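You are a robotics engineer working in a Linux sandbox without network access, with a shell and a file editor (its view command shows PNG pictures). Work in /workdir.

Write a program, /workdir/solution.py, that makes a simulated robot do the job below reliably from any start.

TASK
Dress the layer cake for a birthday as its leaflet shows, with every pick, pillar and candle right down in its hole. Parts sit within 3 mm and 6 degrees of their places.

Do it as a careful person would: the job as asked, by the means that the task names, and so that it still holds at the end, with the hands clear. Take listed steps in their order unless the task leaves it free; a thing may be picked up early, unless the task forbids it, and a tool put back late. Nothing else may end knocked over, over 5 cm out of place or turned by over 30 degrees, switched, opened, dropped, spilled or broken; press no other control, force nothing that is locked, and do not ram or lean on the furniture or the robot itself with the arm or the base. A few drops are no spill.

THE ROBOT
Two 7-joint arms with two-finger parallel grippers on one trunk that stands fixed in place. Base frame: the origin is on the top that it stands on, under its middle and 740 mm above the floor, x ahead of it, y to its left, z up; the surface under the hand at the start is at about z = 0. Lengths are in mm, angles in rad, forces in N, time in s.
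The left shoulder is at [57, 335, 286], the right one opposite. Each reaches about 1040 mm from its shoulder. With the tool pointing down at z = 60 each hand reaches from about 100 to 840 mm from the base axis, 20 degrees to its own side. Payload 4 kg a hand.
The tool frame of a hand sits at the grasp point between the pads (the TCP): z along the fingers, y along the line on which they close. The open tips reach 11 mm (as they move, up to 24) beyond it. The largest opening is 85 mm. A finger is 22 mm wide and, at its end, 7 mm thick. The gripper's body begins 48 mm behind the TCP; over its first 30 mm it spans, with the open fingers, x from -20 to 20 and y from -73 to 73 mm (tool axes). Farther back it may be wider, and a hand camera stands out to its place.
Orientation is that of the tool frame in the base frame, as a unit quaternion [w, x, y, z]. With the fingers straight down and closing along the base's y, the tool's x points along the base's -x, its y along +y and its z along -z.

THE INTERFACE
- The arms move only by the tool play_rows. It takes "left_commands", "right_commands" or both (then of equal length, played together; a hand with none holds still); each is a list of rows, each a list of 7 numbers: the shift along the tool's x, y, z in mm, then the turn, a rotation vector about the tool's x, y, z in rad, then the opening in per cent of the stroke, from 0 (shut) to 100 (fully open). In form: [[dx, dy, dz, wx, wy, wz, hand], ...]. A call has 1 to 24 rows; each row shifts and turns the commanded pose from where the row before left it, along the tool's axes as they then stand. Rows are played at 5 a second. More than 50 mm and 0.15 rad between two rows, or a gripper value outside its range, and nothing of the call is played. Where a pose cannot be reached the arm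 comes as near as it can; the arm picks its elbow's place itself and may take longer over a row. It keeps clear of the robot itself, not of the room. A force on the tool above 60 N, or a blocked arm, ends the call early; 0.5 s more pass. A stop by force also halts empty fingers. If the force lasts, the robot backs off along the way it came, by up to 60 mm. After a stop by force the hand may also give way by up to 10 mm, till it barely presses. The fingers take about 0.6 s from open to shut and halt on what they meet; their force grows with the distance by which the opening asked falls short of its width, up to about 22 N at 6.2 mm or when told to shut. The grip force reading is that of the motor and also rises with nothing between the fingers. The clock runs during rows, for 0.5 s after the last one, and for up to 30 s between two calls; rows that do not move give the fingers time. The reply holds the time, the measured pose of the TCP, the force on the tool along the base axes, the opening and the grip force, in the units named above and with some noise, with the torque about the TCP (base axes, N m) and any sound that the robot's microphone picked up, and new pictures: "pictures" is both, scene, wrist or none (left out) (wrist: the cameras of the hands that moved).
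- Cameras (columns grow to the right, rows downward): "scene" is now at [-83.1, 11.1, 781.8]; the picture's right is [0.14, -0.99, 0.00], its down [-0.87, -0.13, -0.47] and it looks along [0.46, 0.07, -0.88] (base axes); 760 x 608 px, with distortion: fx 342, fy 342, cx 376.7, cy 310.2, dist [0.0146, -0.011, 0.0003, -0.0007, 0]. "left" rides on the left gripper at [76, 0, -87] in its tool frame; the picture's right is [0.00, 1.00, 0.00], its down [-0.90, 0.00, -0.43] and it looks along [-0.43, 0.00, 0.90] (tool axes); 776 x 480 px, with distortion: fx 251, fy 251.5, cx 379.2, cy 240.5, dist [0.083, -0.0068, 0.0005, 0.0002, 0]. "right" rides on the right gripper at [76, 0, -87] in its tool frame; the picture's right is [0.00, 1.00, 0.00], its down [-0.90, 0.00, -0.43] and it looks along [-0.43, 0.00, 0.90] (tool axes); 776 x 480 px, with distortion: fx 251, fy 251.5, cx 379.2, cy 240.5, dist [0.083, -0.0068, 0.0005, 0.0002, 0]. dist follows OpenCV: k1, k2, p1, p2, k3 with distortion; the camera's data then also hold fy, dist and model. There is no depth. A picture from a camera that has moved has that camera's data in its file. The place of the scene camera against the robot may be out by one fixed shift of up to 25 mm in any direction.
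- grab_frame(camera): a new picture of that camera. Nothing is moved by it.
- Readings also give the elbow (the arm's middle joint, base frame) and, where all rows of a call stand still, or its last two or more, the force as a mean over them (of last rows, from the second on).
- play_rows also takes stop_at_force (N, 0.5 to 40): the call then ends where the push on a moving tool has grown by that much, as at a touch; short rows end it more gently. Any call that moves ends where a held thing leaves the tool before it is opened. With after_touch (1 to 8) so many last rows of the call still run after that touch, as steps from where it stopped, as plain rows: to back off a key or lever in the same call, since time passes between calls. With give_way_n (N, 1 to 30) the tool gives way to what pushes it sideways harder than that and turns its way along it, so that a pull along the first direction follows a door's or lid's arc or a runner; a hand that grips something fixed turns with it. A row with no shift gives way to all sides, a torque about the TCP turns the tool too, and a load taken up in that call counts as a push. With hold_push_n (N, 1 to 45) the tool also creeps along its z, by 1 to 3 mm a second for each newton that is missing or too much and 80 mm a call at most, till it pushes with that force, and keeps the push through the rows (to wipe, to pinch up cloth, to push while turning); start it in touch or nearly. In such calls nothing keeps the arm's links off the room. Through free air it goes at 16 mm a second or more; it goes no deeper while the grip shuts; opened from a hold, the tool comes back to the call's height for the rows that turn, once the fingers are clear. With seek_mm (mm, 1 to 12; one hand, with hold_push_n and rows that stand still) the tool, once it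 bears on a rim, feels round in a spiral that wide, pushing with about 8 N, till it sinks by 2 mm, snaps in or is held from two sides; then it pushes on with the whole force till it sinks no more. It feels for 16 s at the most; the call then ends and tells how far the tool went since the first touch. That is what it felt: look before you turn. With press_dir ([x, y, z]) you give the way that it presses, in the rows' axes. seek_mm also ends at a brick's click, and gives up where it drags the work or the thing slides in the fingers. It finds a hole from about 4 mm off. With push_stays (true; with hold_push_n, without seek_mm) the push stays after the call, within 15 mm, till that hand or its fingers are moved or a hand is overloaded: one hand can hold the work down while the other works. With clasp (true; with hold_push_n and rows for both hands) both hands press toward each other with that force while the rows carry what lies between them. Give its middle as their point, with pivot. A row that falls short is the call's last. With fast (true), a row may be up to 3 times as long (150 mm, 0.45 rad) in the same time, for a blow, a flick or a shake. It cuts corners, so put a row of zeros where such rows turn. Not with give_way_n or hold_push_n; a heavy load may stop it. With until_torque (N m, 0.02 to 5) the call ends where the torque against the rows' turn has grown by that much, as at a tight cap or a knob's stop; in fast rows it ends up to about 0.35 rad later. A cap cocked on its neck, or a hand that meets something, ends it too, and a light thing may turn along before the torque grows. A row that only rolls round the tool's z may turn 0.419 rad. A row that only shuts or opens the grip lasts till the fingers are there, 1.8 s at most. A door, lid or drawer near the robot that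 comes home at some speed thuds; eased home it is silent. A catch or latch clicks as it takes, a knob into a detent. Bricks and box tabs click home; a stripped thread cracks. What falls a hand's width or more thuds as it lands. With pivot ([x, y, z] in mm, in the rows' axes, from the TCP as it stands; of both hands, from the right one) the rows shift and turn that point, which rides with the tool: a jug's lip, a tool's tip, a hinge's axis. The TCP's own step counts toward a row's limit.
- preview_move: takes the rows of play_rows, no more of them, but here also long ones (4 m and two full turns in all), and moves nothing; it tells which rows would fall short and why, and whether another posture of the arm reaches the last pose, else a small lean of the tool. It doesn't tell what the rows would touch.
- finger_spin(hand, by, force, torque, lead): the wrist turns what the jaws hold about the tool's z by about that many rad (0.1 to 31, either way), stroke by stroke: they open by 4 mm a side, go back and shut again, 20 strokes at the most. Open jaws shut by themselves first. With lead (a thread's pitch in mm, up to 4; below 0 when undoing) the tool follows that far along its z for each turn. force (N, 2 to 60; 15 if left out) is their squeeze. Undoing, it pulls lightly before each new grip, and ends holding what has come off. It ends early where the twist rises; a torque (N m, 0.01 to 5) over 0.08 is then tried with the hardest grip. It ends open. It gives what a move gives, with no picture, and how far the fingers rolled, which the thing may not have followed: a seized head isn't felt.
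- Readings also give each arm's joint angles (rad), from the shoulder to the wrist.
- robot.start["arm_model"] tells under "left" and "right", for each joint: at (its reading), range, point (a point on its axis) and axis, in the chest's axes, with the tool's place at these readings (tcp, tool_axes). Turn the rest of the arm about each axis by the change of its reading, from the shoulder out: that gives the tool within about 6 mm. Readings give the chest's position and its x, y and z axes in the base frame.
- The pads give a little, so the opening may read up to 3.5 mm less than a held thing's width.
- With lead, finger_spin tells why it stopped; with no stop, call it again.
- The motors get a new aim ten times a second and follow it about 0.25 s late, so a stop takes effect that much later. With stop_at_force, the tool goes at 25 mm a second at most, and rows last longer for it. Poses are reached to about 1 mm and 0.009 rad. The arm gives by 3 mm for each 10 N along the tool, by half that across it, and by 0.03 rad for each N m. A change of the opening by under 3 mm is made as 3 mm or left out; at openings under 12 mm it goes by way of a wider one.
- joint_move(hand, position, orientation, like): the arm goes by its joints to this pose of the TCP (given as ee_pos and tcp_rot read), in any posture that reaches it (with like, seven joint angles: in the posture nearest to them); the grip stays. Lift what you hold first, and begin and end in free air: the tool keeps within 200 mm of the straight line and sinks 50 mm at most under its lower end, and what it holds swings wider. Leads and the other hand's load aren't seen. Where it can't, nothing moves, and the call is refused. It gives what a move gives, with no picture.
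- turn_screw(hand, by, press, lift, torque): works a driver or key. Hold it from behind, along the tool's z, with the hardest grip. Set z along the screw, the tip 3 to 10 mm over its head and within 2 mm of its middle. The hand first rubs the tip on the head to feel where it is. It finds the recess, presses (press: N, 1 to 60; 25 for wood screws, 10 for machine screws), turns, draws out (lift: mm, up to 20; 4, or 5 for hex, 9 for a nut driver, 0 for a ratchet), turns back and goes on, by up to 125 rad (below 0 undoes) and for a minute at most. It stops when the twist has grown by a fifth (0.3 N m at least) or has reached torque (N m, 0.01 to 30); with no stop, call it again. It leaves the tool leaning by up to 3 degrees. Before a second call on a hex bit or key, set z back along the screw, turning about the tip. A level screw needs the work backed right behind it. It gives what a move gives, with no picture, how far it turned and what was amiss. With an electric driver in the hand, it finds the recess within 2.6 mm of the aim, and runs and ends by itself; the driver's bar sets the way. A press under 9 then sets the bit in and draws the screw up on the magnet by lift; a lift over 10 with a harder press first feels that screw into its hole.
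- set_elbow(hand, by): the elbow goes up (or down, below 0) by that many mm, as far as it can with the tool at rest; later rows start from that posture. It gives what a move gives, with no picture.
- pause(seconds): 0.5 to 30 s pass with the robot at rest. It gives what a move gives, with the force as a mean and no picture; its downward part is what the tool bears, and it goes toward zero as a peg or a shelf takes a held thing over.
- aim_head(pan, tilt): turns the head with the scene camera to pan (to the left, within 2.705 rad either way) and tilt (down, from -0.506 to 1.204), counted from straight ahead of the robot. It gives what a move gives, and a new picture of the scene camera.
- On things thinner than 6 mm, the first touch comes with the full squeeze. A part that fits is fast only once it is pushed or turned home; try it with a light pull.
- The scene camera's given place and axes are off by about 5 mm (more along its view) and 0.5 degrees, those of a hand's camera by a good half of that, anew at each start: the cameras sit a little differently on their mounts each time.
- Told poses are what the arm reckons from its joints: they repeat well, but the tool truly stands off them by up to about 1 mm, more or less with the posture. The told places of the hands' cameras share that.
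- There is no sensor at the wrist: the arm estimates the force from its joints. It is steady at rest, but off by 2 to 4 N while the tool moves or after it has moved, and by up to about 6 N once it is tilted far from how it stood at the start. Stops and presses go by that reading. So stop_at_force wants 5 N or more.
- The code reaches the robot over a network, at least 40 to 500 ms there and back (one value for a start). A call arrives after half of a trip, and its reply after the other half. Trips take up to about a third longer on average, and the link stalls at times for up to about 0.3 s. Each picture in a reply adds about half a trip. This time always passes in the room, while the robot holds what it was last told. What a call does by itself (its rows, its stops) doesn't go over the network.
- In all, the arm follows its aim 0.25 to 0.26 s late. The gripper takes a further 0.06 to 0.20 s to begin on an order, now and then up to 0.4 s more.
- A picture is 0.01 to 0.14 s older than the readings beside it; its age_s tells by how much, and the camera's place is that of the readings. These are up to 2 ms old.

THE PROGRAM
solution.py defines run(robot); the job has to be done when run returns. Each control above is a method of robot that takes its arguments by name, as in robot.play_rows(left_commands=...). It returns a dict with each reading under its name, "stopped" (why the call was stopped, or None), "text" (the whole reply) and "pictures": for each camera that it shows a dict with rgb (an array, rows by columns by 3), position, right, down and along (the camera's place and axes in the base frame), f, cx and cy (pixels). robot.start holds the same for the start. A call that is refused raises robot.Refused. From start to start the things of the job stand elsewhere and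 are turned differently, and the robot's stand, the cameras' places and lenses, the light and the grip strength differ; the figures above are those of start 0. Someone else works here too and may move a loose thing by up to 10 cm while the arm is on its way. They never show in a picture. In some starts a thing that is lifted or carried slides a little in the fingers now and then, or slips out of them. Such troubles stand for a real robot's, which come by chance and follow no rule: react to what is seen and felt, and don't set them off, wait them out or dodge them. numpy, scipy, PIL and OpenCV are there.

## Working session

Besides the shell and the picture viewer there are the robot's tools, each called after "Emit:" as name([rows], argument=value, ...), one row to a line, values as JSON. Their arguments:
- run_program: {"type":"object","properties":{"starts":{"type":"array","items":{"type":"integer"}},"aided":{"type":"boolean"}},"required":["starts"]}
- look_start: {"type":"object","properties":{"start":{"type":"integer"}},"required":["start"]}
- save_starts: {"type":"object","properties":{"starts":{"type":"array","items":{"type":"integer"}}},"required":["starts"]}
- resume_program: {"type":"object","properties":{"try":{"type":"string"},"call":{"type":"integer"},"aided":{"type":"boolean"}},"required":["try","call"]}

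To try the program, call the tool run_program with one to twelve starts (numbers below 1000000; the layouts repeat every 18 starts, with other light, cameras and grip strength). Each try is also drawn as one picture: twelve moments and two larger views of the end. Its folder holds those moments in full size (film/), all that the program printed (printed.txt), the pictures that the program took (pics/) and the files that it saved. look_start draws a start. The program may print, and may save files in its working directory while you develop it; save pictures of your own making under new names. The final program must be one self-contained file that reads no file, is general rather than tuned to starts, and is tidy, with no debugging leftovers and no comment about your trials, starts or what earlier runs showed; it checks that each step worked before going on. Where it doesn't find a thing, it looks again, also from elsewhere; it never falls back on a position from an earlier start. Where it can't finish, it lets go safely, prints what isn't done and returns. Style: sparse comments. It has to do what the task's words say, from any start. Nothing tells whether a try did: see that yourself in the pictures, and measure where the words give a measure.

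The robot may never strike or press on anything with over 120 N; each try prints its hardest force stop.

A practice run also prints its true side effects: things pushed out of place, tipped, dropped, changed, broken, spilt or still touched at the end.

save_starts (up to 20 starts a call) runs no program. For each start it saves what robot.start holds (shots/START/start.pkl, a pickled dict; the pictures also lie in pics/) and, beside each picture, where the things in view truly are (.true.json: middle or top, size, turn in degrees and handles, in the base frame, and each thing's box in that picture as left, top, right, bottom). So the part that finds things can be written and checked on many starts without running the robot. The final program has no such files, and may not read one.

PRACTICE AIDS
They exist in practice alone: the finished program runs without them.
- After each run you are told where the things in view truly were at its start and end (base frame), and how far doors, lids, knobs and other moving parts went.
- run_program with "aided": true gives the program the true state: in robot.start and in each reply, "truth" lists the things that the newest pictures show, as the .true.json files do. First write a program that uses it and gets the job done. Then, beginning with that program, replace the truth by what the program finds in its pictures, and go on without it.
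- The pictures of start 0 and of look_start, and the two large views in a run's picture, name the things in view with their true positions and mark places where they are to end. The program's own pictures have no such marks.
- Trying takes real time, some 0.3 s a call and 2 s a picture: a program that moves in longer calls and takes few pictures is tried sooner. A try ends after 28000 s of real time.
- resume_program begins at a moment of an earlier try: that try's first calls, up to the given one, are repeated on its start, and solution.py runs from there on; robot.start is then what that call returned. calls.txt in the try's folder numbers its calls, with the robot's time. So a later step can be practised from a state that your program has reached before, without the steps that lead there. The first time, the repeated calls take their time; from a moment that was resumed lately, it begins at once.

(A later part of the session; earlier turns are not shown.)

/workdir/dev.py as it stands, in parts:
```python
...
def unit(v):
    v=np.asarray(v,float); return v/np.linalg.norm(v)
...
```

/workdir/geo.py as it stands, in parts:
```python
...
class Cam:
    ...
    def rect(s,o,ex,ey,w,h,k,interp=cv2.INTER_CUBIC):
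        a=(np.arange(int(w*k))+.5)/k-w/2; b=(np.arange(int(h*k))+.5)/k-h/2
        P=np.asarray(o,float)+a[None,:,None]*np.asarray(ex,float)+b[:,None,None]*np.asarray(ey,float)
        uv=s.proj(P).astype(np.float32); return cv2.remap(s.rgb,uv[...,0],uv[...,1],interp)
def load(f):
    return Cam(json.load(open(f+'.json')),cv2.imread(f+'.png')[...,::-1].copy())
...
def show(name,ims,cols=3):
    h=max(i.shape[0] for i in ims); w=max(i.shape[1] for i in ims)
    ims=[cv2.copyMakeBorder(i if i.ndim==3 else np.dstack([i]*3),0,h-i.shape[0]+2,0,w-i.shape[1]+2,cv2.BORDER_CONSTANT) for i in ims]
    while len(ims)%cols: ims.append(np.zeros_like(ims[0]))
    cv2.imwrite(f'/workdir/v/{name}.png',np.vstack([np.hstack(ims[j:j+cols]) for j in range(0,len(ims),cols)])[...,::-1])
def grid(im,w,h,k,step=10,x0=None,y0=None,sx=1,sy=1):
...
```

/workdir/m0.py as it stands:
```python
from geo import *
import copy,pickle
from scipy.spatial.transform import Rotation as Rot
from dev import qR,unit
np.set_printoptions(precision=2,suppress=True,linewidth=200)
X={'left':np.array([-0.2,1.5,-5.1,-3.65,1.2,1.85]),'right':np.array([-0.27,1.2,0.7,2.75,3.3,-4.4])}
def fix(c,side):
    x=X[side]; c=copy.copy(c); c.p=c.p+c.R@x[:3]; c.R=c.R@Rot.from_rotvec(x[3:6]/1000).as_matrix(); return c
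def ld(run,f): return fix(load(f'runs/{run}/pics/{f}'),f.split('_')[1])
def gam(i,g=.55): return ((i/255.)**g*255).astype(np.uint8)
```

Emit:
run_program(starts=[0], aided=true)

```text
start 0: the program ran to its end; ended at 168 s after 92 calls; force stops 0; side effects: none; picture: runs/008_start0/film.png
truly, at the start (base frame, mm): layer cake middle [335.0, 60.0, 39.0], turned -90.0 degrees; cake pillar middle [281.0, 478.0, 11.0], turned -116.0 degrees; cake pillar middle [307.0, 314.0, 50.0], turned -94.0 degrees; cake pillar middle [387.0, 270.0, 11.0], turned 38.0 degrees; honeycomb plate middle [560.0, 385.0, 37.0], turned -119.0 degrees; hexagon cake middle [262.0, -119.0, 18.0], turned -102.0 degrees; candle holder middle [244.0, -297.0, 8.0], turned 180.0 degrees; birthday candle middle [436.0, -116.0, 36.0], turned -100.0 degrees; hexagon cake middle [146.0, -93.0, 18.0], turned -114.0 degrees; candle holder middle [409.0, -283.0, 8.0], turned -93.0 degrees; birthday candle middle [427.0, -166.0, 36.0], turned -100.0 degrees; hexagon cake middle [164.0, -220.0, 18.0], turned 29.0 degrees; candle holder middle [202.0, -346.0, 8.0], turned 116.0 degrees; birthday candle middle [418.0, -215.0, 36.0], turned -100.0 degrees; sugar bee middle [175.0, 102.0, 8.0], turned -122.0 degrees; sugar bee middle [248.0, 524.0, 8.0], turned -68.0 degrees
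truly, at the end (base frame, mm): layer cake middle [335.0, 60.0, 39.0], turned -90.0 degrees; cake pillar middle [281.0, 478.0, 11.0], turned -116.0 degrees; cake pillar middle [307.0, 314.0, 50.0], turned -94.0 degrees; cake pillar middle [387.0, 270.0, 11.0], turned 38.0 degrees; honeycomb plate middle [559.0, 385.0, 37.0], turned -116.0 degrees; hexagon cake middle [261.0, -119.0, 18.0], turned -102.0 degrees; candle holder middle [244.0, -297.0, 8.0], turned 180.0 degrees; birthday candle middle [435.0, -117.0, 36.0], turned -100.0 degrees; hexagon cake middle [146.0, -93.0, 18.0], turned -114.0 degrees; candle holder middle [409.0, -283.0, 8.0], turned -93.0 degrees; birthday candle middle [427.0, -166.0, 36.0], turned -103.0 degrees; hexagon cake middle [164.0, -220.0, 18.0], turned 29.0 degrees; candle holder middle [202.0, -346.0, 8.0], turned 116.0 degrees; birthday candle middle [418.0, -215.0, 36.0], turned -100.0 degrees; sugar bee middle [175.0, 102.0, 8.0], turned -122.0 degrees; sugar bee middle [248.0, 524.0, 8.0], turned -68.0 degrees
grip 62 -> 62.1 0.0
right go [ 262. -119.   36.] err [0.2 0.6 0. ] [-0.    -0.002  0.001] w 48.3 f [-2.4  0.3  1.7] q [0.25, 0.686, -0.77, 2.334, 1.065, 0.529, 1.037] None
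   grip 48 -> 48.3 1.2
[([262.0, -119.0, 18.0], -102.0, 0), ([146.0, -93.0, 18.0], -114.0, 0), ([164.0, -220.0, 18.0], 29.0, 0)]
right go [ 262 -119   56] err [ 0.1 -0.1  0. ] [-0.    -0.002  0.001] w 48.0 f [-0.5 -0.3 -1.5] q [0.188, 0.644, -0.852, 2.321, 0.967, 0.585, 1.124] None
[([261.0, -119.0, 38.0], -102.0, 0), ([146.0, -93.0, 18.0], -114.0, 0), ([164.0, -220.0, 18.0], 29.0, 0)]
right go [ 262 -119   36] err [ 0.1 -0.1  0.1] [ 0.002 -0.     0.001] w 48.3 f [ 0.1 -0.9  0.8] q [0.248, 0.686, -0.768, 2.334, 1.061, 0.529, 1.044] None
right go [ 262. -119.   36.] err [ 0.1 -0.1  0.1] [ 0.002 -0.     0.001] w 62.4 f [ 0.1 -0.8  0.9] q [0.25, 0.684, -0.766, 2.334, 1.061, 0.529, 1.04] None
   grip 62 -> 62.4 0.1
right go [ 262. -119.   36.] err [-0.1  0.  -0.4] [ 0.002 -0.     0.001] w 45.1 f [-0.9 -0.7  1.3] q [0.251, 0.686, -0.764, 2.335, 1.065, 0.527, 1.038] stopped in row 5 (right hand): the held thing left the tool; the commanded pose is now the measured one
   grip 44 -> 45.1 1.2
[([261.0, -119.0, 18.0], -102.0, 0), ([146.0, -93.0, 18.0], -114.0, 0), ([164.0, -220.0, 18.0], 29.0, 0)]
right go [ 262 -119   56] err [ 0.3 -0.1  0.3] [-0.002 -0.002  0.   ] w 45.1 f [-0.8  0.5 -1.3] q [0.188, 0.644, -0.85, 2.32, 0.963, 0.585, 1.127] None
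[([262.0, -119.0, 39.0], -102.0, 0), ([146.0, -93.0, 18.0], -114.0, 0), ([164.0, -220.0, 18.0], 29.0, 0)]
right go [ 262 -119   36] err [-0.3  0.3 -0.1] [0. 0. 0.] w 45.1 f [-1.  -0.1  0.5] q [0.253, 0.684, -0.763, 2.335, 1.061, 0.525, 1.042] None
right go [ 262. -119.   36.] err [-0.3  0.4  0.1] [0. 0. 0.] w 62.1 f [-0.9 -0.5  0.5] q [0.253, 0.684, -0.764, 2.335, 1.061, 0.525, 1.042] None
   grip 62 -> 62.1 0.0
right go [ 262 -119  200] err [-0.2 -0.2 -0.3] [-0.004 -0.004  0.   ] w 62.1 f [-0.6  0.7 -1.7] q [-0.257, 0.387, -1.353, 2.107, 0.459, 0.995, 1.59] None
left jm [200 200 250] err [ 0.2 -0.4 -0.2] [ 0.005 -0.     0.004] q [-1.257, 0.393, -1.58, 2.206, -0.164, 1.164, -0.19] None 155.3
   dq 2.75 dt 41.0 like [-1.34  0.39 -1.69  2.23 -0.19  1.16 -0.23]
REFUSED [100, 110, 250] [-1.76  0.56 -2.75  2.59 -0.39  0.62  2.45] it found no way there; nothing moved
left jm [250 330 420] err [-0.5 -0.5  0.3] [0.003 0.004 0.002] q [-1.925, 0.527, -2.351, 1.721, 0.188, 1.714, 2.697] None 167.0
   dq 2.89 dt 11.7 like [-2.09  0.48 -2.46  1.74  0.12  1.71  2.75]
```

```bash
cd /workdir; grep -E "grip|^\[|REF|stopped" runs/008_start0/printed.txt | cut -c1-120 | head -24; python3 -c "
from m0 import *
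log=pickle.load(open('runs/008_start0/log.pkl','rb'))
C=[fix(Cam(l[2]['pictures'][l[1]]),l[1]) for l in log]
print([l[0] for l in log])
def side(c,p,w,h,k,step=10,g=1,zo=0):
    p=np.array(p,float); d=p-c.p; d[2]=0; d=unit(d); ex=np.cross(d,[0,0,1]); return grid(gam(c.rect(p,ex,[0,0,-1],w,h,k),g),w,h,k,step,y0=p[2]+h/2-zo,sy=-1)
ims=[side(C[0],[380,160,280],180,120,4,zo=264),side(C[1],[380,160,295],180,120,4,zo=264),side(C[3],[380,-30,280],50,70,7,5,zo=248),side(C[4],[380,-30,280],50,70,7,5,zo=248),side(C[6],[380,-30,295],70,70,7,5,zo=282),side(C[7],[380,-30,295],70,70,7,5,zo=282)]
show('a',ims,2)
show('b',[cv2.resize(gam(C[i].rgb,.7),None,fx=.7,fy=.7,interpolation=cv2.INTER_AREA) for i in (2,5,8,9,10,11)],3)
"
```

```text
   grip 35 -> 34.9 0.0
   grip 0 -> 12.2 21.8
REFUSED [450, 40, 260] [-0.25  1.08 -0.59  2.02 -1.58  1.2   1.46] it found no way there; nothing moved
   grip 35 -> 35.2 0.0
[([559.0, 385.0, 37.0], -116.0, 0)]
   grip 30 -> 29.4 0.1
   grip 0 -> 8.0 22.2
   grip 55 -> 55.0 0.0
[([244.0, -297.0, 8.0], 180.0, 90), ([435.0, -117.0, 36.0], -100.0, 0), ([409.0, -283.0, 8.0], -93.0, 90), ([427.0, -166
   grip 55 -> 55.0 0.1
   grip 0 -> 31.7 21.6
   grip 55 -> 54.7 0.0
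[([244.0, -297.0, 8.0], 180.0, 90), ([435.0, -117.0, 36.0], -100.0, 0), ([409.0, -283.0, 8.0], -93.0, 90), ([427.0, -166
   grip 70 -> 70.1 0.1
   grip 56 -> 56.0 0.1
[([262.0, -119.0, 18.0], -102.0, 0), ([146.0, -93.0, 18.0], -114.0, 0), ([164.0, -220.0, 18.0], 29.0, 0)]
[([262.0, -119.0, 18.0], -102.0, 0), ([146.0, -93.0, 18.0], -114.0, 0), ([164.0, -220.0, 18.0], 29.0, 0)]
   grip 62 -> 62.1 0.1
   grip 52 -> 51.8 0.1
[([262.0, -119.0, 18.0], -102.0, 0), ([146.0, -93.0, 18.0], -114.0, 0), ([164.0, -220.0, 18.0], 29.0, 0)]
[([262.0, -119.0, 18.0], -102.0, 0), ([146.0, -93.0, 18.0], -114.0, 0), ([164.0, -220.0, 18.0], 29.0, 0)]
   grip 62 -> 62.1 0.0
   grip 48 -> 48.3 1.2
[([262.0, -119.0, 18.0], -102.0, 0), ([146.0, -93.0, 18.0], -114.0, 0), ([164.0, -220.0, 18.0], 29.0, 0)]
['plate', 'plate', 'plate own', 'candle', 'candle', 'candle own', 'hive', 'hive', 'hive own', 'trunk', 'trunk', 'trunk']
```

View /workdir/v/a.png

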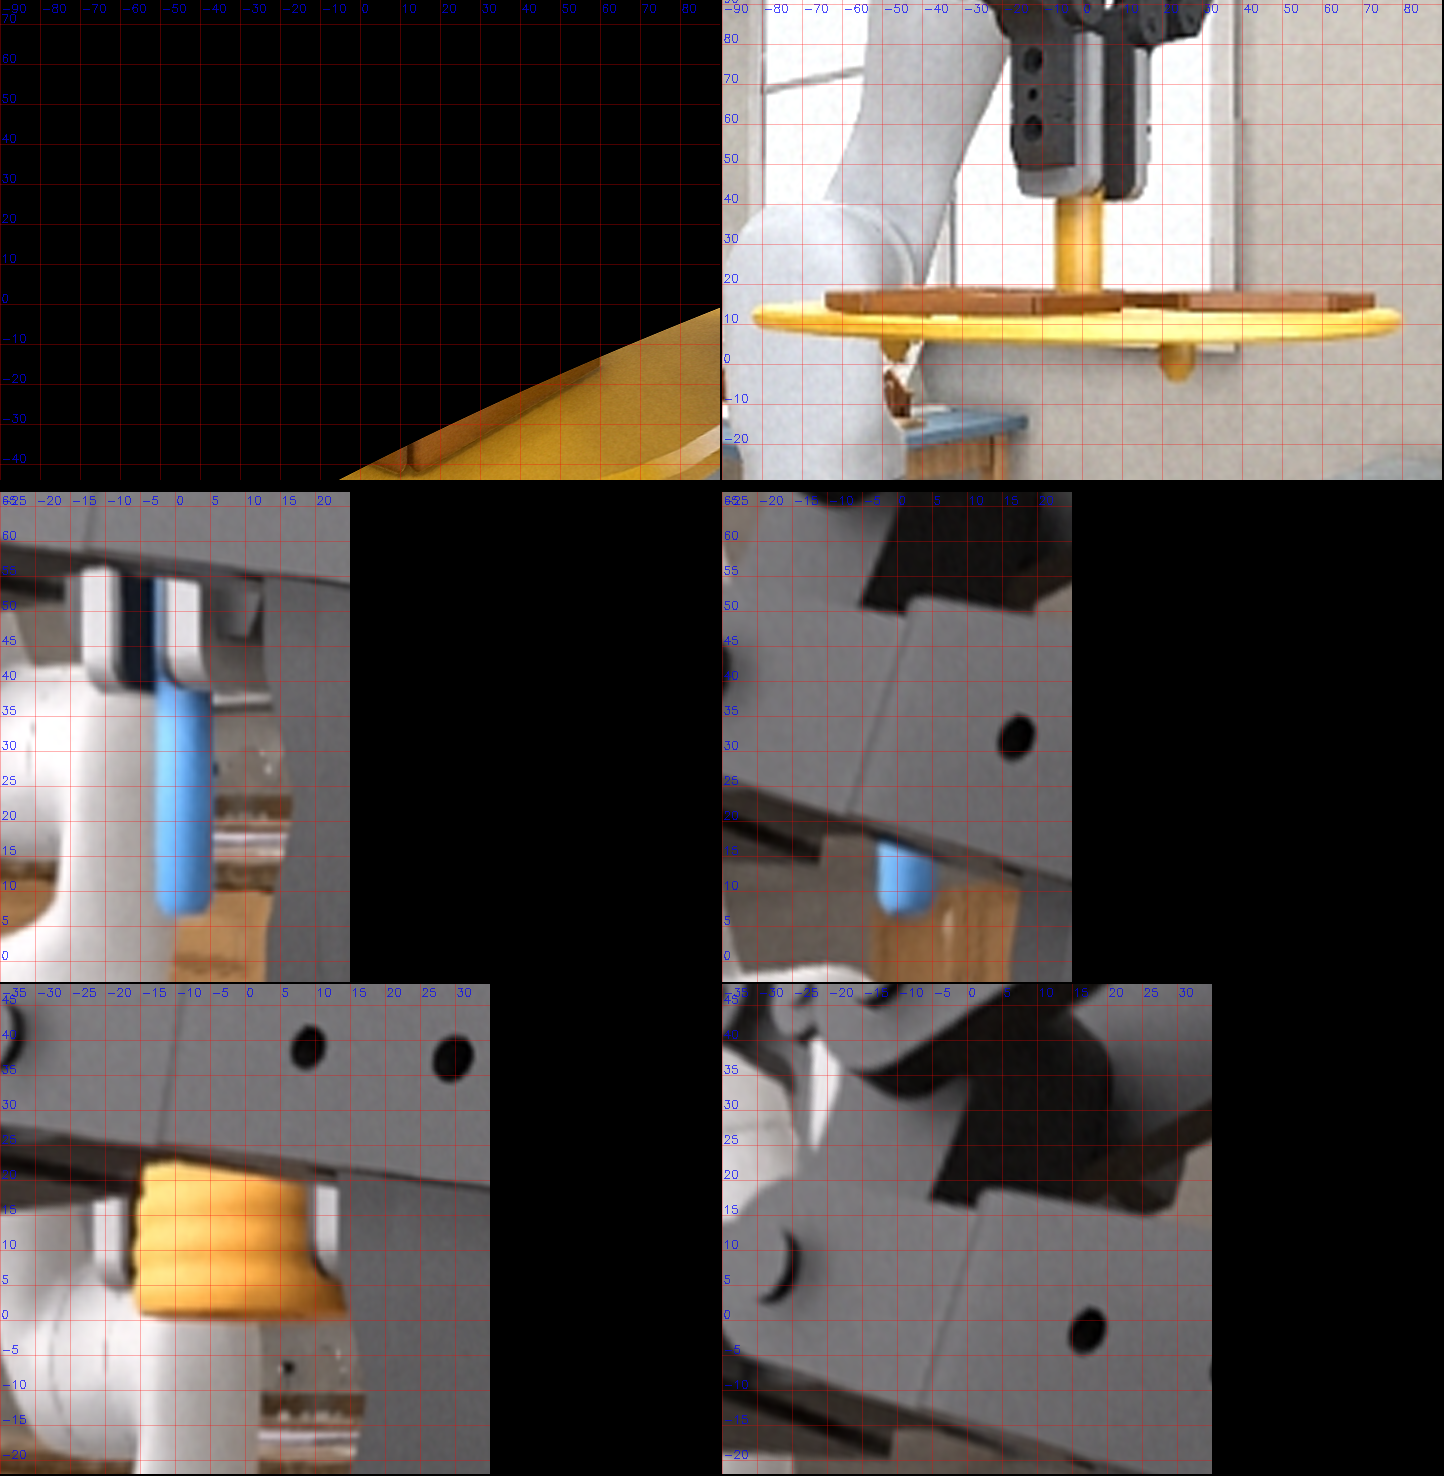

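View /workdir/v/b.png

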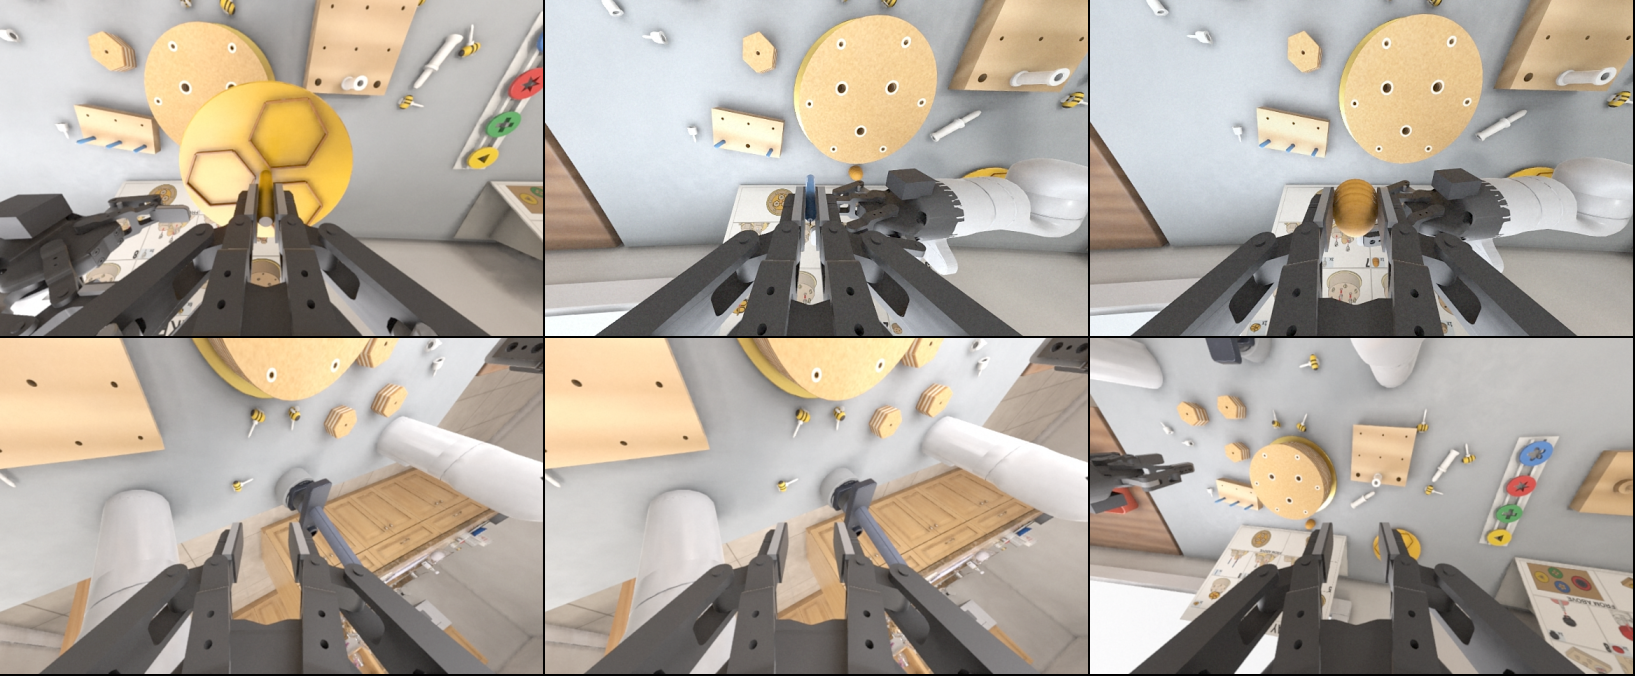

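```bash
cd /workdir; python3 -c "
from m0 import *
log=pickle.load(open('runs/008_start0/log.pkl','rb')); C=[fix(Cam(l[2]['pictures'][l[1]]),l[1]) for l in log]
log=pickle.load(open('runs/006_start0/log.pkl','rb')); D=[fix(Cam(l[2]['pictures'][l[1]]),l[1]) for l in log]
ims=[]
for c in (C[9],D[24],D[26],D[13]):
    print(c.p)
    ims.append(grid(gam(c.rect([0,0,200],[1,0,0],[0,0,-1],260,400,1.5),.7),260,400,1.5,20,y0=400,sy=-1))
for c in (C[9],C[11],D[26],load('shots/0/pics/000_scene')):
    ims.append(grid(gam(c.rect([0,0,120],[0,-1,0],[-1,0,0],260,260,1.5),.7),260,260,1.5,20,y0=130,sy=-1))
show('a',ims,4)
"
```

```text
[304.68 226.23 301.91]
[ 305.79 -104.78  288.6 ]
[276.22  13.64 355.46]
[334.03 201.04 222.99]
```

View /workdir/v/a.png

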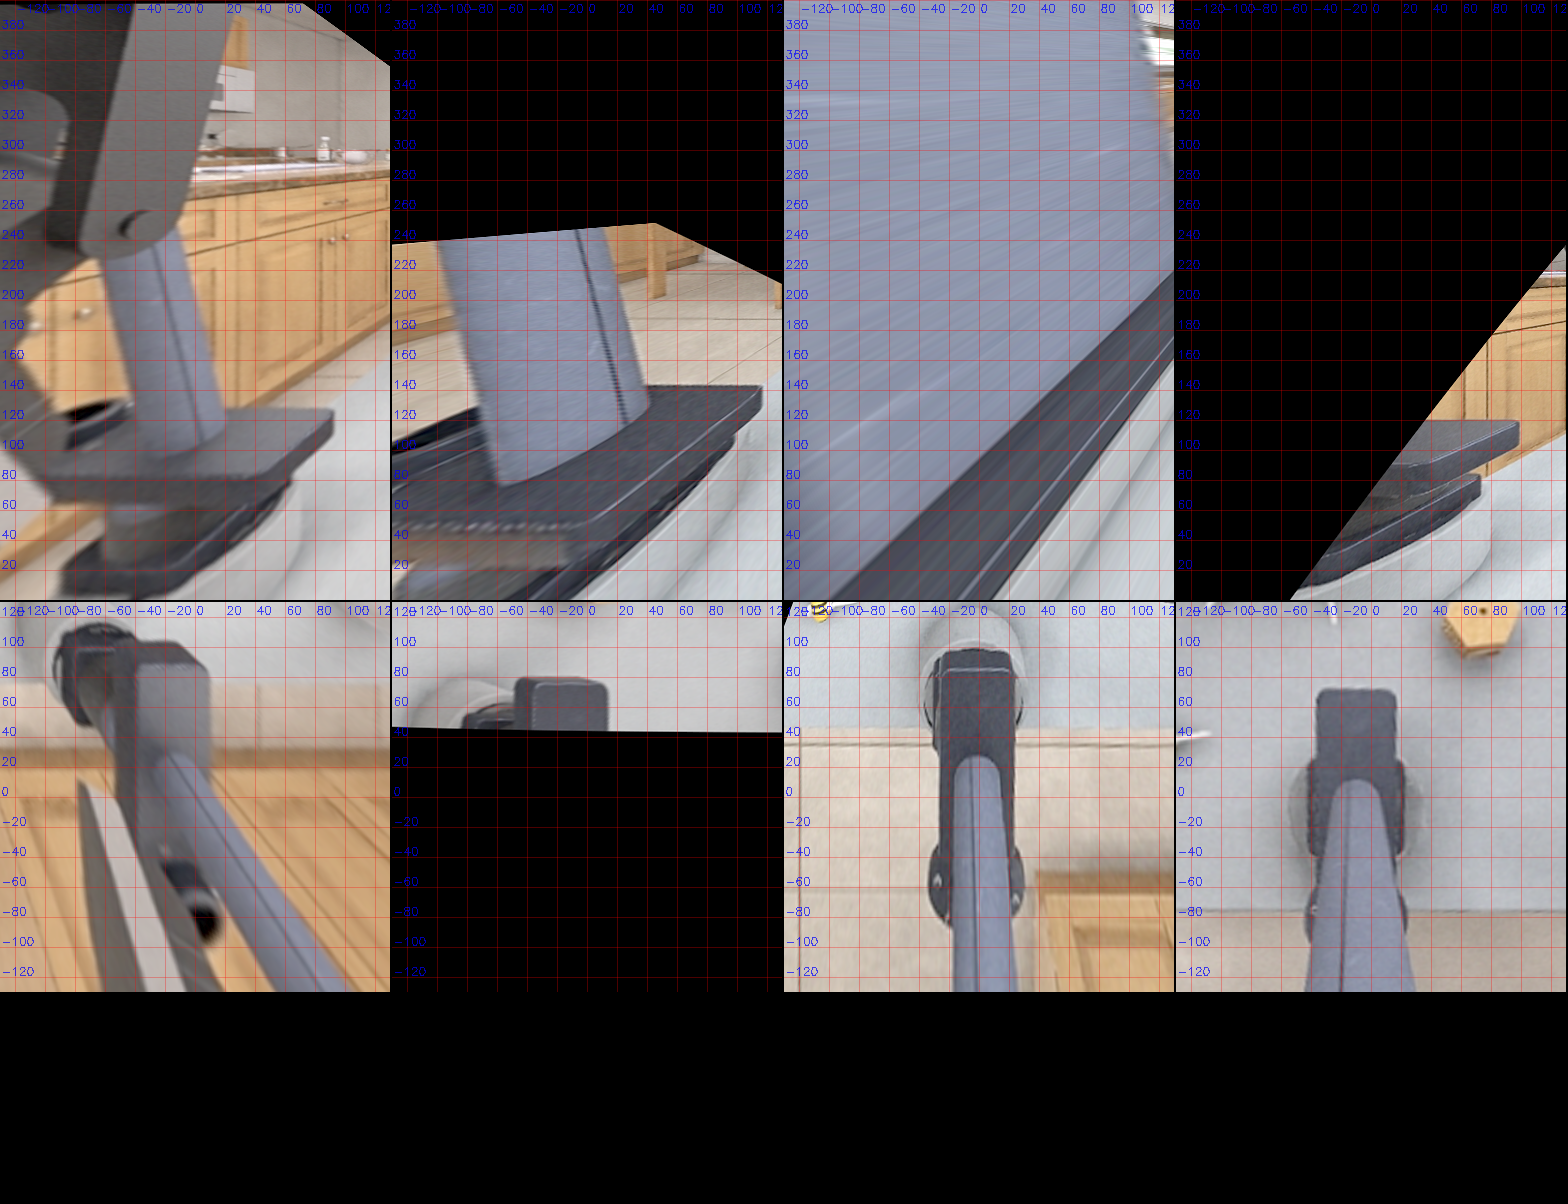

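```bash
cd /workdir; ls; cat geo.py; cat kin.py; cat dev.py; cat cal1.py; cat m0.py
```

```text
__pycache__
cal1.py
dev.py
geo.py
kin.py
m0.py
pics
runs
shots
solution.py
start0
v
import numpy as np, cv2, json
class Cam:
    def __init__(s,d,rgb=None):
        s.p=np.array(d['position'],float); R=np.column_stack([d['right'],d['down'],d['along']]); u,_,vt=np.linalg.svd(R); s.R=u@vt
        s.K=np.array([[d['f'],0,d['cx']],[0,d['fy'],d['cy']],[0,0,1.]]); s.D=np.array(d['dist'],float); s.rgb=d.get('rgb',rgb)
    def ray(s,uv):
        uv=np.asarray(uv,float); n=cv2.undistortPointsIter(uv.reshape(-1,1,2),s.K,s.D,None,None,(3,40,1e-6)).reshape(-1,2)
        d=np.column_stack([n,np.ones(len(n))])@s.R.T; d/=np.linalg.norm(d,axis=1)[:,None]
        return d.reshape(uv.shape[:-1]+(3,))
    def proj(s,P):
        P=np.asarray(P,float); c=(P-s.p)@s.R; z=np.maximum(c[...,2],1e-3); x,y=c[...,0]/z,c[...,1]/z; r=np.minimum(x*x+y*y,6); k1,k2,p1,p2,k3=s.D
        g=1+k1*r+k2*r*r+k3*r**3
        return np.stack([s.K[0,0]*(x*g+2*p1*x*y+p2*(r+2*x*x))+s.K[0,2], s.K[1,1]*(y*g+p1*(r+2*y*y)+2*p2*x*y)+s.K[1,2]],-1)
    def at(s,uv,z):
        d=s.ray(uv); return s.p+d*((z-s.p[2])/d[...,2:3])
    def rect(s,o,ex,ey,w,h,k,interp=cv2.INTER_CUBIC):
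        a=(np.arange(int(w*k))+.5)/k-w/2; b=(np.arange(int(h*k))+.5)/k-h/2
        P=np.asarray(o,float)+a[None,:,None]*np.asarray(ex,float)+b[:,None,None]*np.asarray(ey,float)
        uv=s.proj(P).astype(np.float32); return cv2.remap(s.rgb,uv[...,0],uv[...,1],interp)
def load(f):
    return Cam(json.load(open(f+'.json')),cv2.imread(f+'.png')[...,::-1].copy())
def tri(cs,uvs):
    A=np.zeros((3,3)); b=np.zeros(3)
    for c,uv in zip(cs,uvs):
        d=c.ray(uv); M=np.eye(3)-np.outer(d,d); A+=M; b+=M@c.p
    return np.linalg.solve(A,b)
def show(name,ims,cols=3):
    h=max(i.shape[0] for i in ims); w=max(i.shape[1] for i in ims)
    ims=[cv2.copyMakeBorder(i if i.ndim==3 else np.dstack([i]*3),0,h-i.shape[0]+2,0,w-i.shape[1]+2,cv2.BORDER_CONSTANT) for i in ims]
    while len(ims)%cols: ims.append(np.zeros_like(ims[0]))
    cv2.imwrite(f'/workdir/v/{name}.png',np.vstack([np.hstack(ims[j:j+cols]) for j in range(0,len(ims),cols)])[...,::-1])
def grid(im,w,h,k,step=10,x0=None,y0=None,sx=1,sy=1):
    im=im.copy(); x0=-w/2 if x0 is None else x0; y0=-h/2 if y0 is None else y0
    for ax,(o,L,sg) in enumerate(((x0,w,sx),(y0,h,sy))):
        for v in range(-1000,1000,step):
            t=(v-o)*sg
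            if 0<=t<L:
                p=int(t*k); ov=im.copy()
                if ax==0: cv2.line(ov,(p,0),(p,im.shape[0]),(255,0,0),1); cv2.putText(im,str(v),(p+1,12),0,.38,(0,0,255),1)
                else: cv2.line(ov,(0,p),(im.shape[1],p),(255,0,0),1); cv2.putText(im,str(v),(1,p-2),0,.38,(0,0,255),1)
                im=cv2.addWeighted(im,.7,ov,.3,0)
    return im
import numpy as np
def rz(a):
    c,s=np.cos(a),np.sin(a); o,z=np.ones_like(c),np.zeros_like(c)
    return np.stack([c,-s,z,s,c,z,z,z,o],-1).reshape(np.shape(a)+(3,3))
def ry(a):
    c,s=np.cos(a),np.sin(a); o,z=np.ones_like(c),np.zeros_like(c)
    return np.stack([c,z,s,z,o,z,-s,z,c],-1).reshape(np.shape(a)+(3,3))
def fk(q,s):
    q=np.asarray(q,float)
    R=rz(-s*q[...,0]); S=np.array([60,330*s,285.7])+R@[0,11.75*s,0]
    R=R@ry(q[...,1])@rz(s*q[...,2]); E=S+R@[0,-12.75*s,420.8]
    R=R@ry(q[...,3]); W=E+R@[0,0,314.4]
    R=R@rz(s*q[...,4])@ry(q[...,5])@rz(s*q[...,6]+np.pi)
    return W+R@[0,0,309.5],R,E,W
def swivel(q,s):
    p,R,E,W=fk(q,s); S=np.array([60,330*s,285.7]); d=(W-S)/np.linalg.norm(W-S); up=np.array([0,0,1])-d*d[2]; up/=np.linalg.norm(up); side=s*np.cross(up,d)
    return np.arctan2((E-S)@side,(E-S)@up)
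from scipy.spatial.transform import Rotation as Rot
def jac(q,s):
    Q=np.vstack([q,q+1e-5*np.eye(7)]); p,R,_,_=fk(Q,s)
    dR=R[1:]@R[0].T
    return p[0],R[0],np.vstack([(p[1:]-p[0]).T/1e-2,np.array([dR[:,2,1],dR[:,0,2],dR[:,1,0]])/1e-5])
def follow(q,p1,R1,s,n=20,w=np.ones(7)):
    q=np.array(q,float); p0,R0,_,_=fk(q,s); rv=Rot.from_matrix(R1@R0.T).as_rotvec()
    for t in list(np.linspace(0,1,n+1)[1:])+[1]:
        p,R,J=jac(q,s); e=np.r_[(p0+(p1-p0)*t-p)/1000,Rot.from_matrix(Rot.from_rotvec(rv*t).as_matrix()@R0@R.T).as_rotvec()]
        q=q+w*(np.linalg.pinv(J*w)@e)
    return q
def wrap(a): return (a+np.pi)%(2*np.pi)-np.pi
def ik(p,R,s,psi,flip=1):
    p=np.asarray(p,float); psi=np.asarray(psi,float)
    W=p-309.5*R[...,2]-[60,330*s,285.7]; d=np.linalg.norm(W,axis=-1); u=W/d[...,None]
    a,b=420.8,314.4
    q4=np.arccos(np.clip((d*d-a*a-b*b)/(2*a*b),-1,1)); al=np.arccos(np.clip((d*d+a*a-b*b)/(2*a*d),-1,1))
    up=np.array([0,0,1.])-u*u[...,2:]; up/=np.linalg.norm(up,axis=-1)[...,None]
    v=up*np.cos(psi)[...,None]+s*np.cross(up,u)*np.sin(psi)[...,None]
    e=u*np.cos(al)[...,None]+v*np.sin(al)[...,None]; n=np.cross(v,u)
    q2=np.arccos(e[...,2]); t1=np.arctan2(e[...,1],e[...,0])
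    M=rz(t1)@ry(q2); l=np.einsum('...ji,...j->...i',M,n); t3=np.arctan2(-l[...,0],l[...,1])
    q4=q4+0*t3
    M=np.swapaxes(M@rz(t3)@ry(q4),-1,-2)@R@rz(np.pi)
    q6=flip*np.arccos(np.clip(M[...,2,2],-1,1)); t5=np.arctan2(flip*M[...,1,2],flip*M[...,0,2]); t7=np.arctan2(flip*M[...,2,1],-flip*M[...,2,0])
    return np.stack([-s*t1,q2,s*t3,q4,s*t5,q6,s*t7],-1)
import numpy as np, pickle
from scipy.spatial.transform import Rotation as Rot
CAM=np.array([76.,0,-87])
def unit(v):
    v=np.asarray(v,float); return v/np.linalg.norm(v)
def qR(q): return Rot.from_quat([q[1],q[2],q[3],q[0]]).as_matrix()
def Rq(R):
    q=Rot.from_matrix(R).as_quat(); return [float(q[3]),float(q[0]),float(q[1]),float(q[2])]
def frame(z,x):
    z=unit(z); x=np.asarray(x,float); x=unit(x-z*(x@z)); return np.column_stack([x,np.cross(z,x),z])
def down(deg):
    a=np.radians(deg); return frame([0,0,-1],[-np.cos(a),-np.sin(a),0])
class Arm:
    def __init__(s,robot,side):
        s.r=robot; s.side=side; s.read(robot.start); s.p,s.R=s.mp.copy(),s.mR.copy(); s.hand=100
    def read(s,o):
        s.o=o; s.mp=np.array(o[s.side+'_ee_pos']); s.mR=qR(o[s.side+'_tcp_rot']); s.q=o[s.side+'_joint angles']; s.w=o[s.side+'_gripper_width']; s.f=np.array(o[s.side+'_ft_force'])
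    def rows(s,p,R,step=45,turn=0.14):
        p=np.asarray(p,float); rv=Rot.from_matrix(s.R.T@R).as_rotvec()
        n=int(max(1,np.ceil(np.linalg.norm(p-s.p)/step),np.ceil(np.linalg.norm(rv)/turn)))
        out=[]; Rc=s.R
        for i in range(n):
            out.append([*map(float,Rc.T@(p-s.p)/n),*map(float,rv/n),s.hand]); Rc=Rc@Rot.from_rotvec(rv/n).as_matrix()
        return out
    def go(s,p,R=None,hand=None,pics=None,step=45,turn=0.14,still=0,**kw):
        R=s.R if R is None else R
        if hand is not None: s.hand=float(hand)
        rows=s.rows(p,R,step,turn)+[[0,0,0,0,0,0,s.hand]]*still
        for i in range(0,len(rows),24):
            k=dict(kw)
            if pics and i+24>=len(rows): k['pictures']=pics
            o=s.r.play_rows(**{s.side+'_commands':rows[i:i+24]},**k)
            s.read(o)
            if o['stopped']: break
        s.p,s.R=np.array(p,float),R
        print(s.side,'go',np.round(p,1),'err',np.round(s.mp-s.p,1),np.round(Rot.from_matrix(s.R.T@s.mR).as_rotvec(),3),'w',s.w,'f',s.f,'q',s.q,o['stopped'])
        if o['stopped']: s.p,s.R=s.mp.copy(),s.mR.copy()
        return o
    def jm(s,p,R,like=None):
        kw={} if like is None else dict(like=[float(a) for a in like])
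        o=s.r.joint_move(hand=s.side,position=[float(a) for a in p],orientation=Rq(R),**kw)
        s.read(o); s.p,s.R=np.array(p,float),R
        print(s.side,'jm',np.round(p,1),'err',np.round(s.mp-s.p,1),np.round(Rot.from_matrix(s.R.T@s.mR).as_rotvec(),3),'q',s.q,o['stopped'],o['time'])
        return o
from kin import *
def tilt(R,ax,deg): return Rot.from_rotvec(unit(ax)*np.radians(deg)).as_matrix()@R
def jgo(A,p,R,psi=None):
    s=1 if A.side=='left' else -1
    ps=np.radians(np.arange(-20,81,5.)) if psi is None else np.radians([psi])
    Q=ik(p,R,s,ps); lim=np.array([3.05,2.2,3.05,2.53,3.05,2.04,3.05])
    cost=np.abs(ps-.5)+10*np.maximum(0,np.abs(Q)-lim+.3).sum(1)
    q=Q[cost.argmin()]; t0=A.o['time']; q0=np.array(A.q)
    try: o=A.jm(p,R,like=q)
    except Exception as e: print('REFUSED',p,q.round(2),e); return
    print('   dq',np.abs(np.array(A.q)-q0).max().round(2),'dt',round(o['time']-t0,1),'like',q.round(2))
    return o
def sync(A):
    A.p,A.R=A.mp.copy(),A.mR.copy()
def grip(A,w,n=5):
    o=A.go(A.p,hand=100*w/85.,still=n); print('   grip',w,'->',A.w,o[A.side+'_grip_force']); return o
from geo import *
import pickle,sys
from scipy.optimize import least_squares
from scipy.spatial.transform import Rotation as Rot
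from scipy.ndimage import map_coordinates
from dev import qR
np.set_printoptions(precision=2,suppress=True,linewidth=200)
log=pickle.load(open('runs/006_start0/log.pkl','rb'))
def holes(x,y,a,r1,r2,z):
    t=a+np.radians([0,120,240,30,90,150,210,270,330]); r=np.array([r1]*3+[r2]*6)
    return np.column_stack([x+r*np.cos(t),y+r*np.sin(t),np.full(9,z)])
def ring(c,P,r):
    B=c.rgb[...,2].astype(np.float32); P=P.copy()
    for it,span in enumerate((6,2.5,1.5,1.5)):
        if it==0:
            im=c.rect(P,[1,0,0],[0,1,0],40,40,3)[...,2].astype(np.float32); n=int((r+2)*3); yy,xx=np.mgrid[-n:n+1,-n:n+1]/3; rr=np.hypot(xx,yy)
            m=cv2.matchTemplate(im,((rr<r)&(rr>r-3.2)).astype(np.float32),cv2.TM_CCOEFF_NORMED); _,v,_,l=cv2.minMaxLoc(m)
            if v<.5: return None
            P[:2]+=(np.array(l)+n+.5)/3-20; continue
        t=np.linspace(0,2*np.pi,48,endpoint=False); d=np.column_stack([np.cos(t),np.sin(t),0*t]); rs=r+np.linspace(-span,span,41)
        uv=c.proj(P+d[:,None]*rs[:,None]); v=map_coordinates(cv2.GaussianBlur(B,(0,0),.7),[uv[...,1],uv[...,0]],order=1)
        g=np.maximum(-np.gradient(v,axis=1),0)**3; e=(g*rs).sum(1)/(g.sum(1)+1e-9)
        sol=least_squares(lambda x:x[0]*d[:,0]+x[1]*d[:,1]+x[2]-e,[0,0,r],loss='soft_l1',f_scale=.1); P[:2]+=sol.x[:2]; r=sol.x[2]
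    if np.abs(sol.fun).mean()>.2: return None
    return c.proj(P),r
obs={'left':[],'right':[]}; rs=[]
for tag,side,o,o2 in log:
    if tag!='cal': continue
    c=Cam(o['pictures'][side]); H=holes(335,60,0,46,92,78)
    R=qR(o2[side+'_tcp_rot']); p=np.array(o2[side+'_ee_pos'])
    if len(obs[side])<10: print(side,(c.p-p)@R,(R.T@c.R).round(4).tolist())
    for i,P in enumerate(H):
        uv=c.proj(P)
        if not(25<uv[0]<750 and 20<uv[1]<270): continue
        r=ring(c,P,10.4 if i<3 else 6.4)
        if r: obs[side].append((c,i,r[0])); rs.append((i<3,r[1]))
rs=np.array(rs); print(np.median(rs[rs[:,0]>0,1]),np.median(rs[rs[:,0]<1,1]))
import copy
def fix(c,x):
    c=copy.copy(c); c.p=c.p+c.R@x[:3]; c.R=c.R@Rot.from_rotvec(x[3:6]/1000).as_matrix()
    if len(x)>6: c.K=c.K.copy(); c.K[0,0]+=x[6]; c.K[1,1]+=x[6]; c.K[:2,2]+=x[7:9]
    return c
if __name__=='__main__':
  for side in obs:
   for nf in (6,9):
    def res(x):
        H=holes(*x[:6]); return np.concatenate([fix(c,x[6:]).proj(H[i])-uv for c,i,uv in obs[side]]+[x[6:9]/30,[(x[5]-78)/5]])
    s=least_squares(res,[335,60,0,48,93,78]+[0]*nf); print(side,len(obs[side]),s.x,'rms',s.fun.std(), np.sqrt(np.diag(np.linalg.inv(s.jac.T@s.jac)))*s.fun.std())
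    r=s.fun[:-4].reshape(-1,2); ids=np.array([id(o[0]) for o in obs[side]])
    print([ (r[ids==k].mean(0).round(2).tolist(),r[ids==k].std(0).mean().round(2).item()) for k in dict.fromkeys(ids)])
from geo import *
import copy,pickle
from scipy.spatial.transform import Rotation as Rot
from dev import qR,unit
np.set_printoptions(precision=2,suppress=True,linewidth=200)
X={'left':np.array([-0.2,1.5,-5.1,-3.65,1.2,1.85]),'right':np.array([-0.27,1.2,0.7,2.75,3.3,-4.4])}
def fix(c,side):
    x=X[side]; c=copy.copy(c); c.p=c.p+c.R@x[:3]; c.R=c.R@Rot.from_rotvec(x[3:6]/1000).as_matrix(); return c
def ld(run,f): return fix(load(f'runs/{run}/pics/{f}'),f.split('_')[1])
def gam(i,g=.55): return ((i/255.)**g*255).astype(np.uint8)
```

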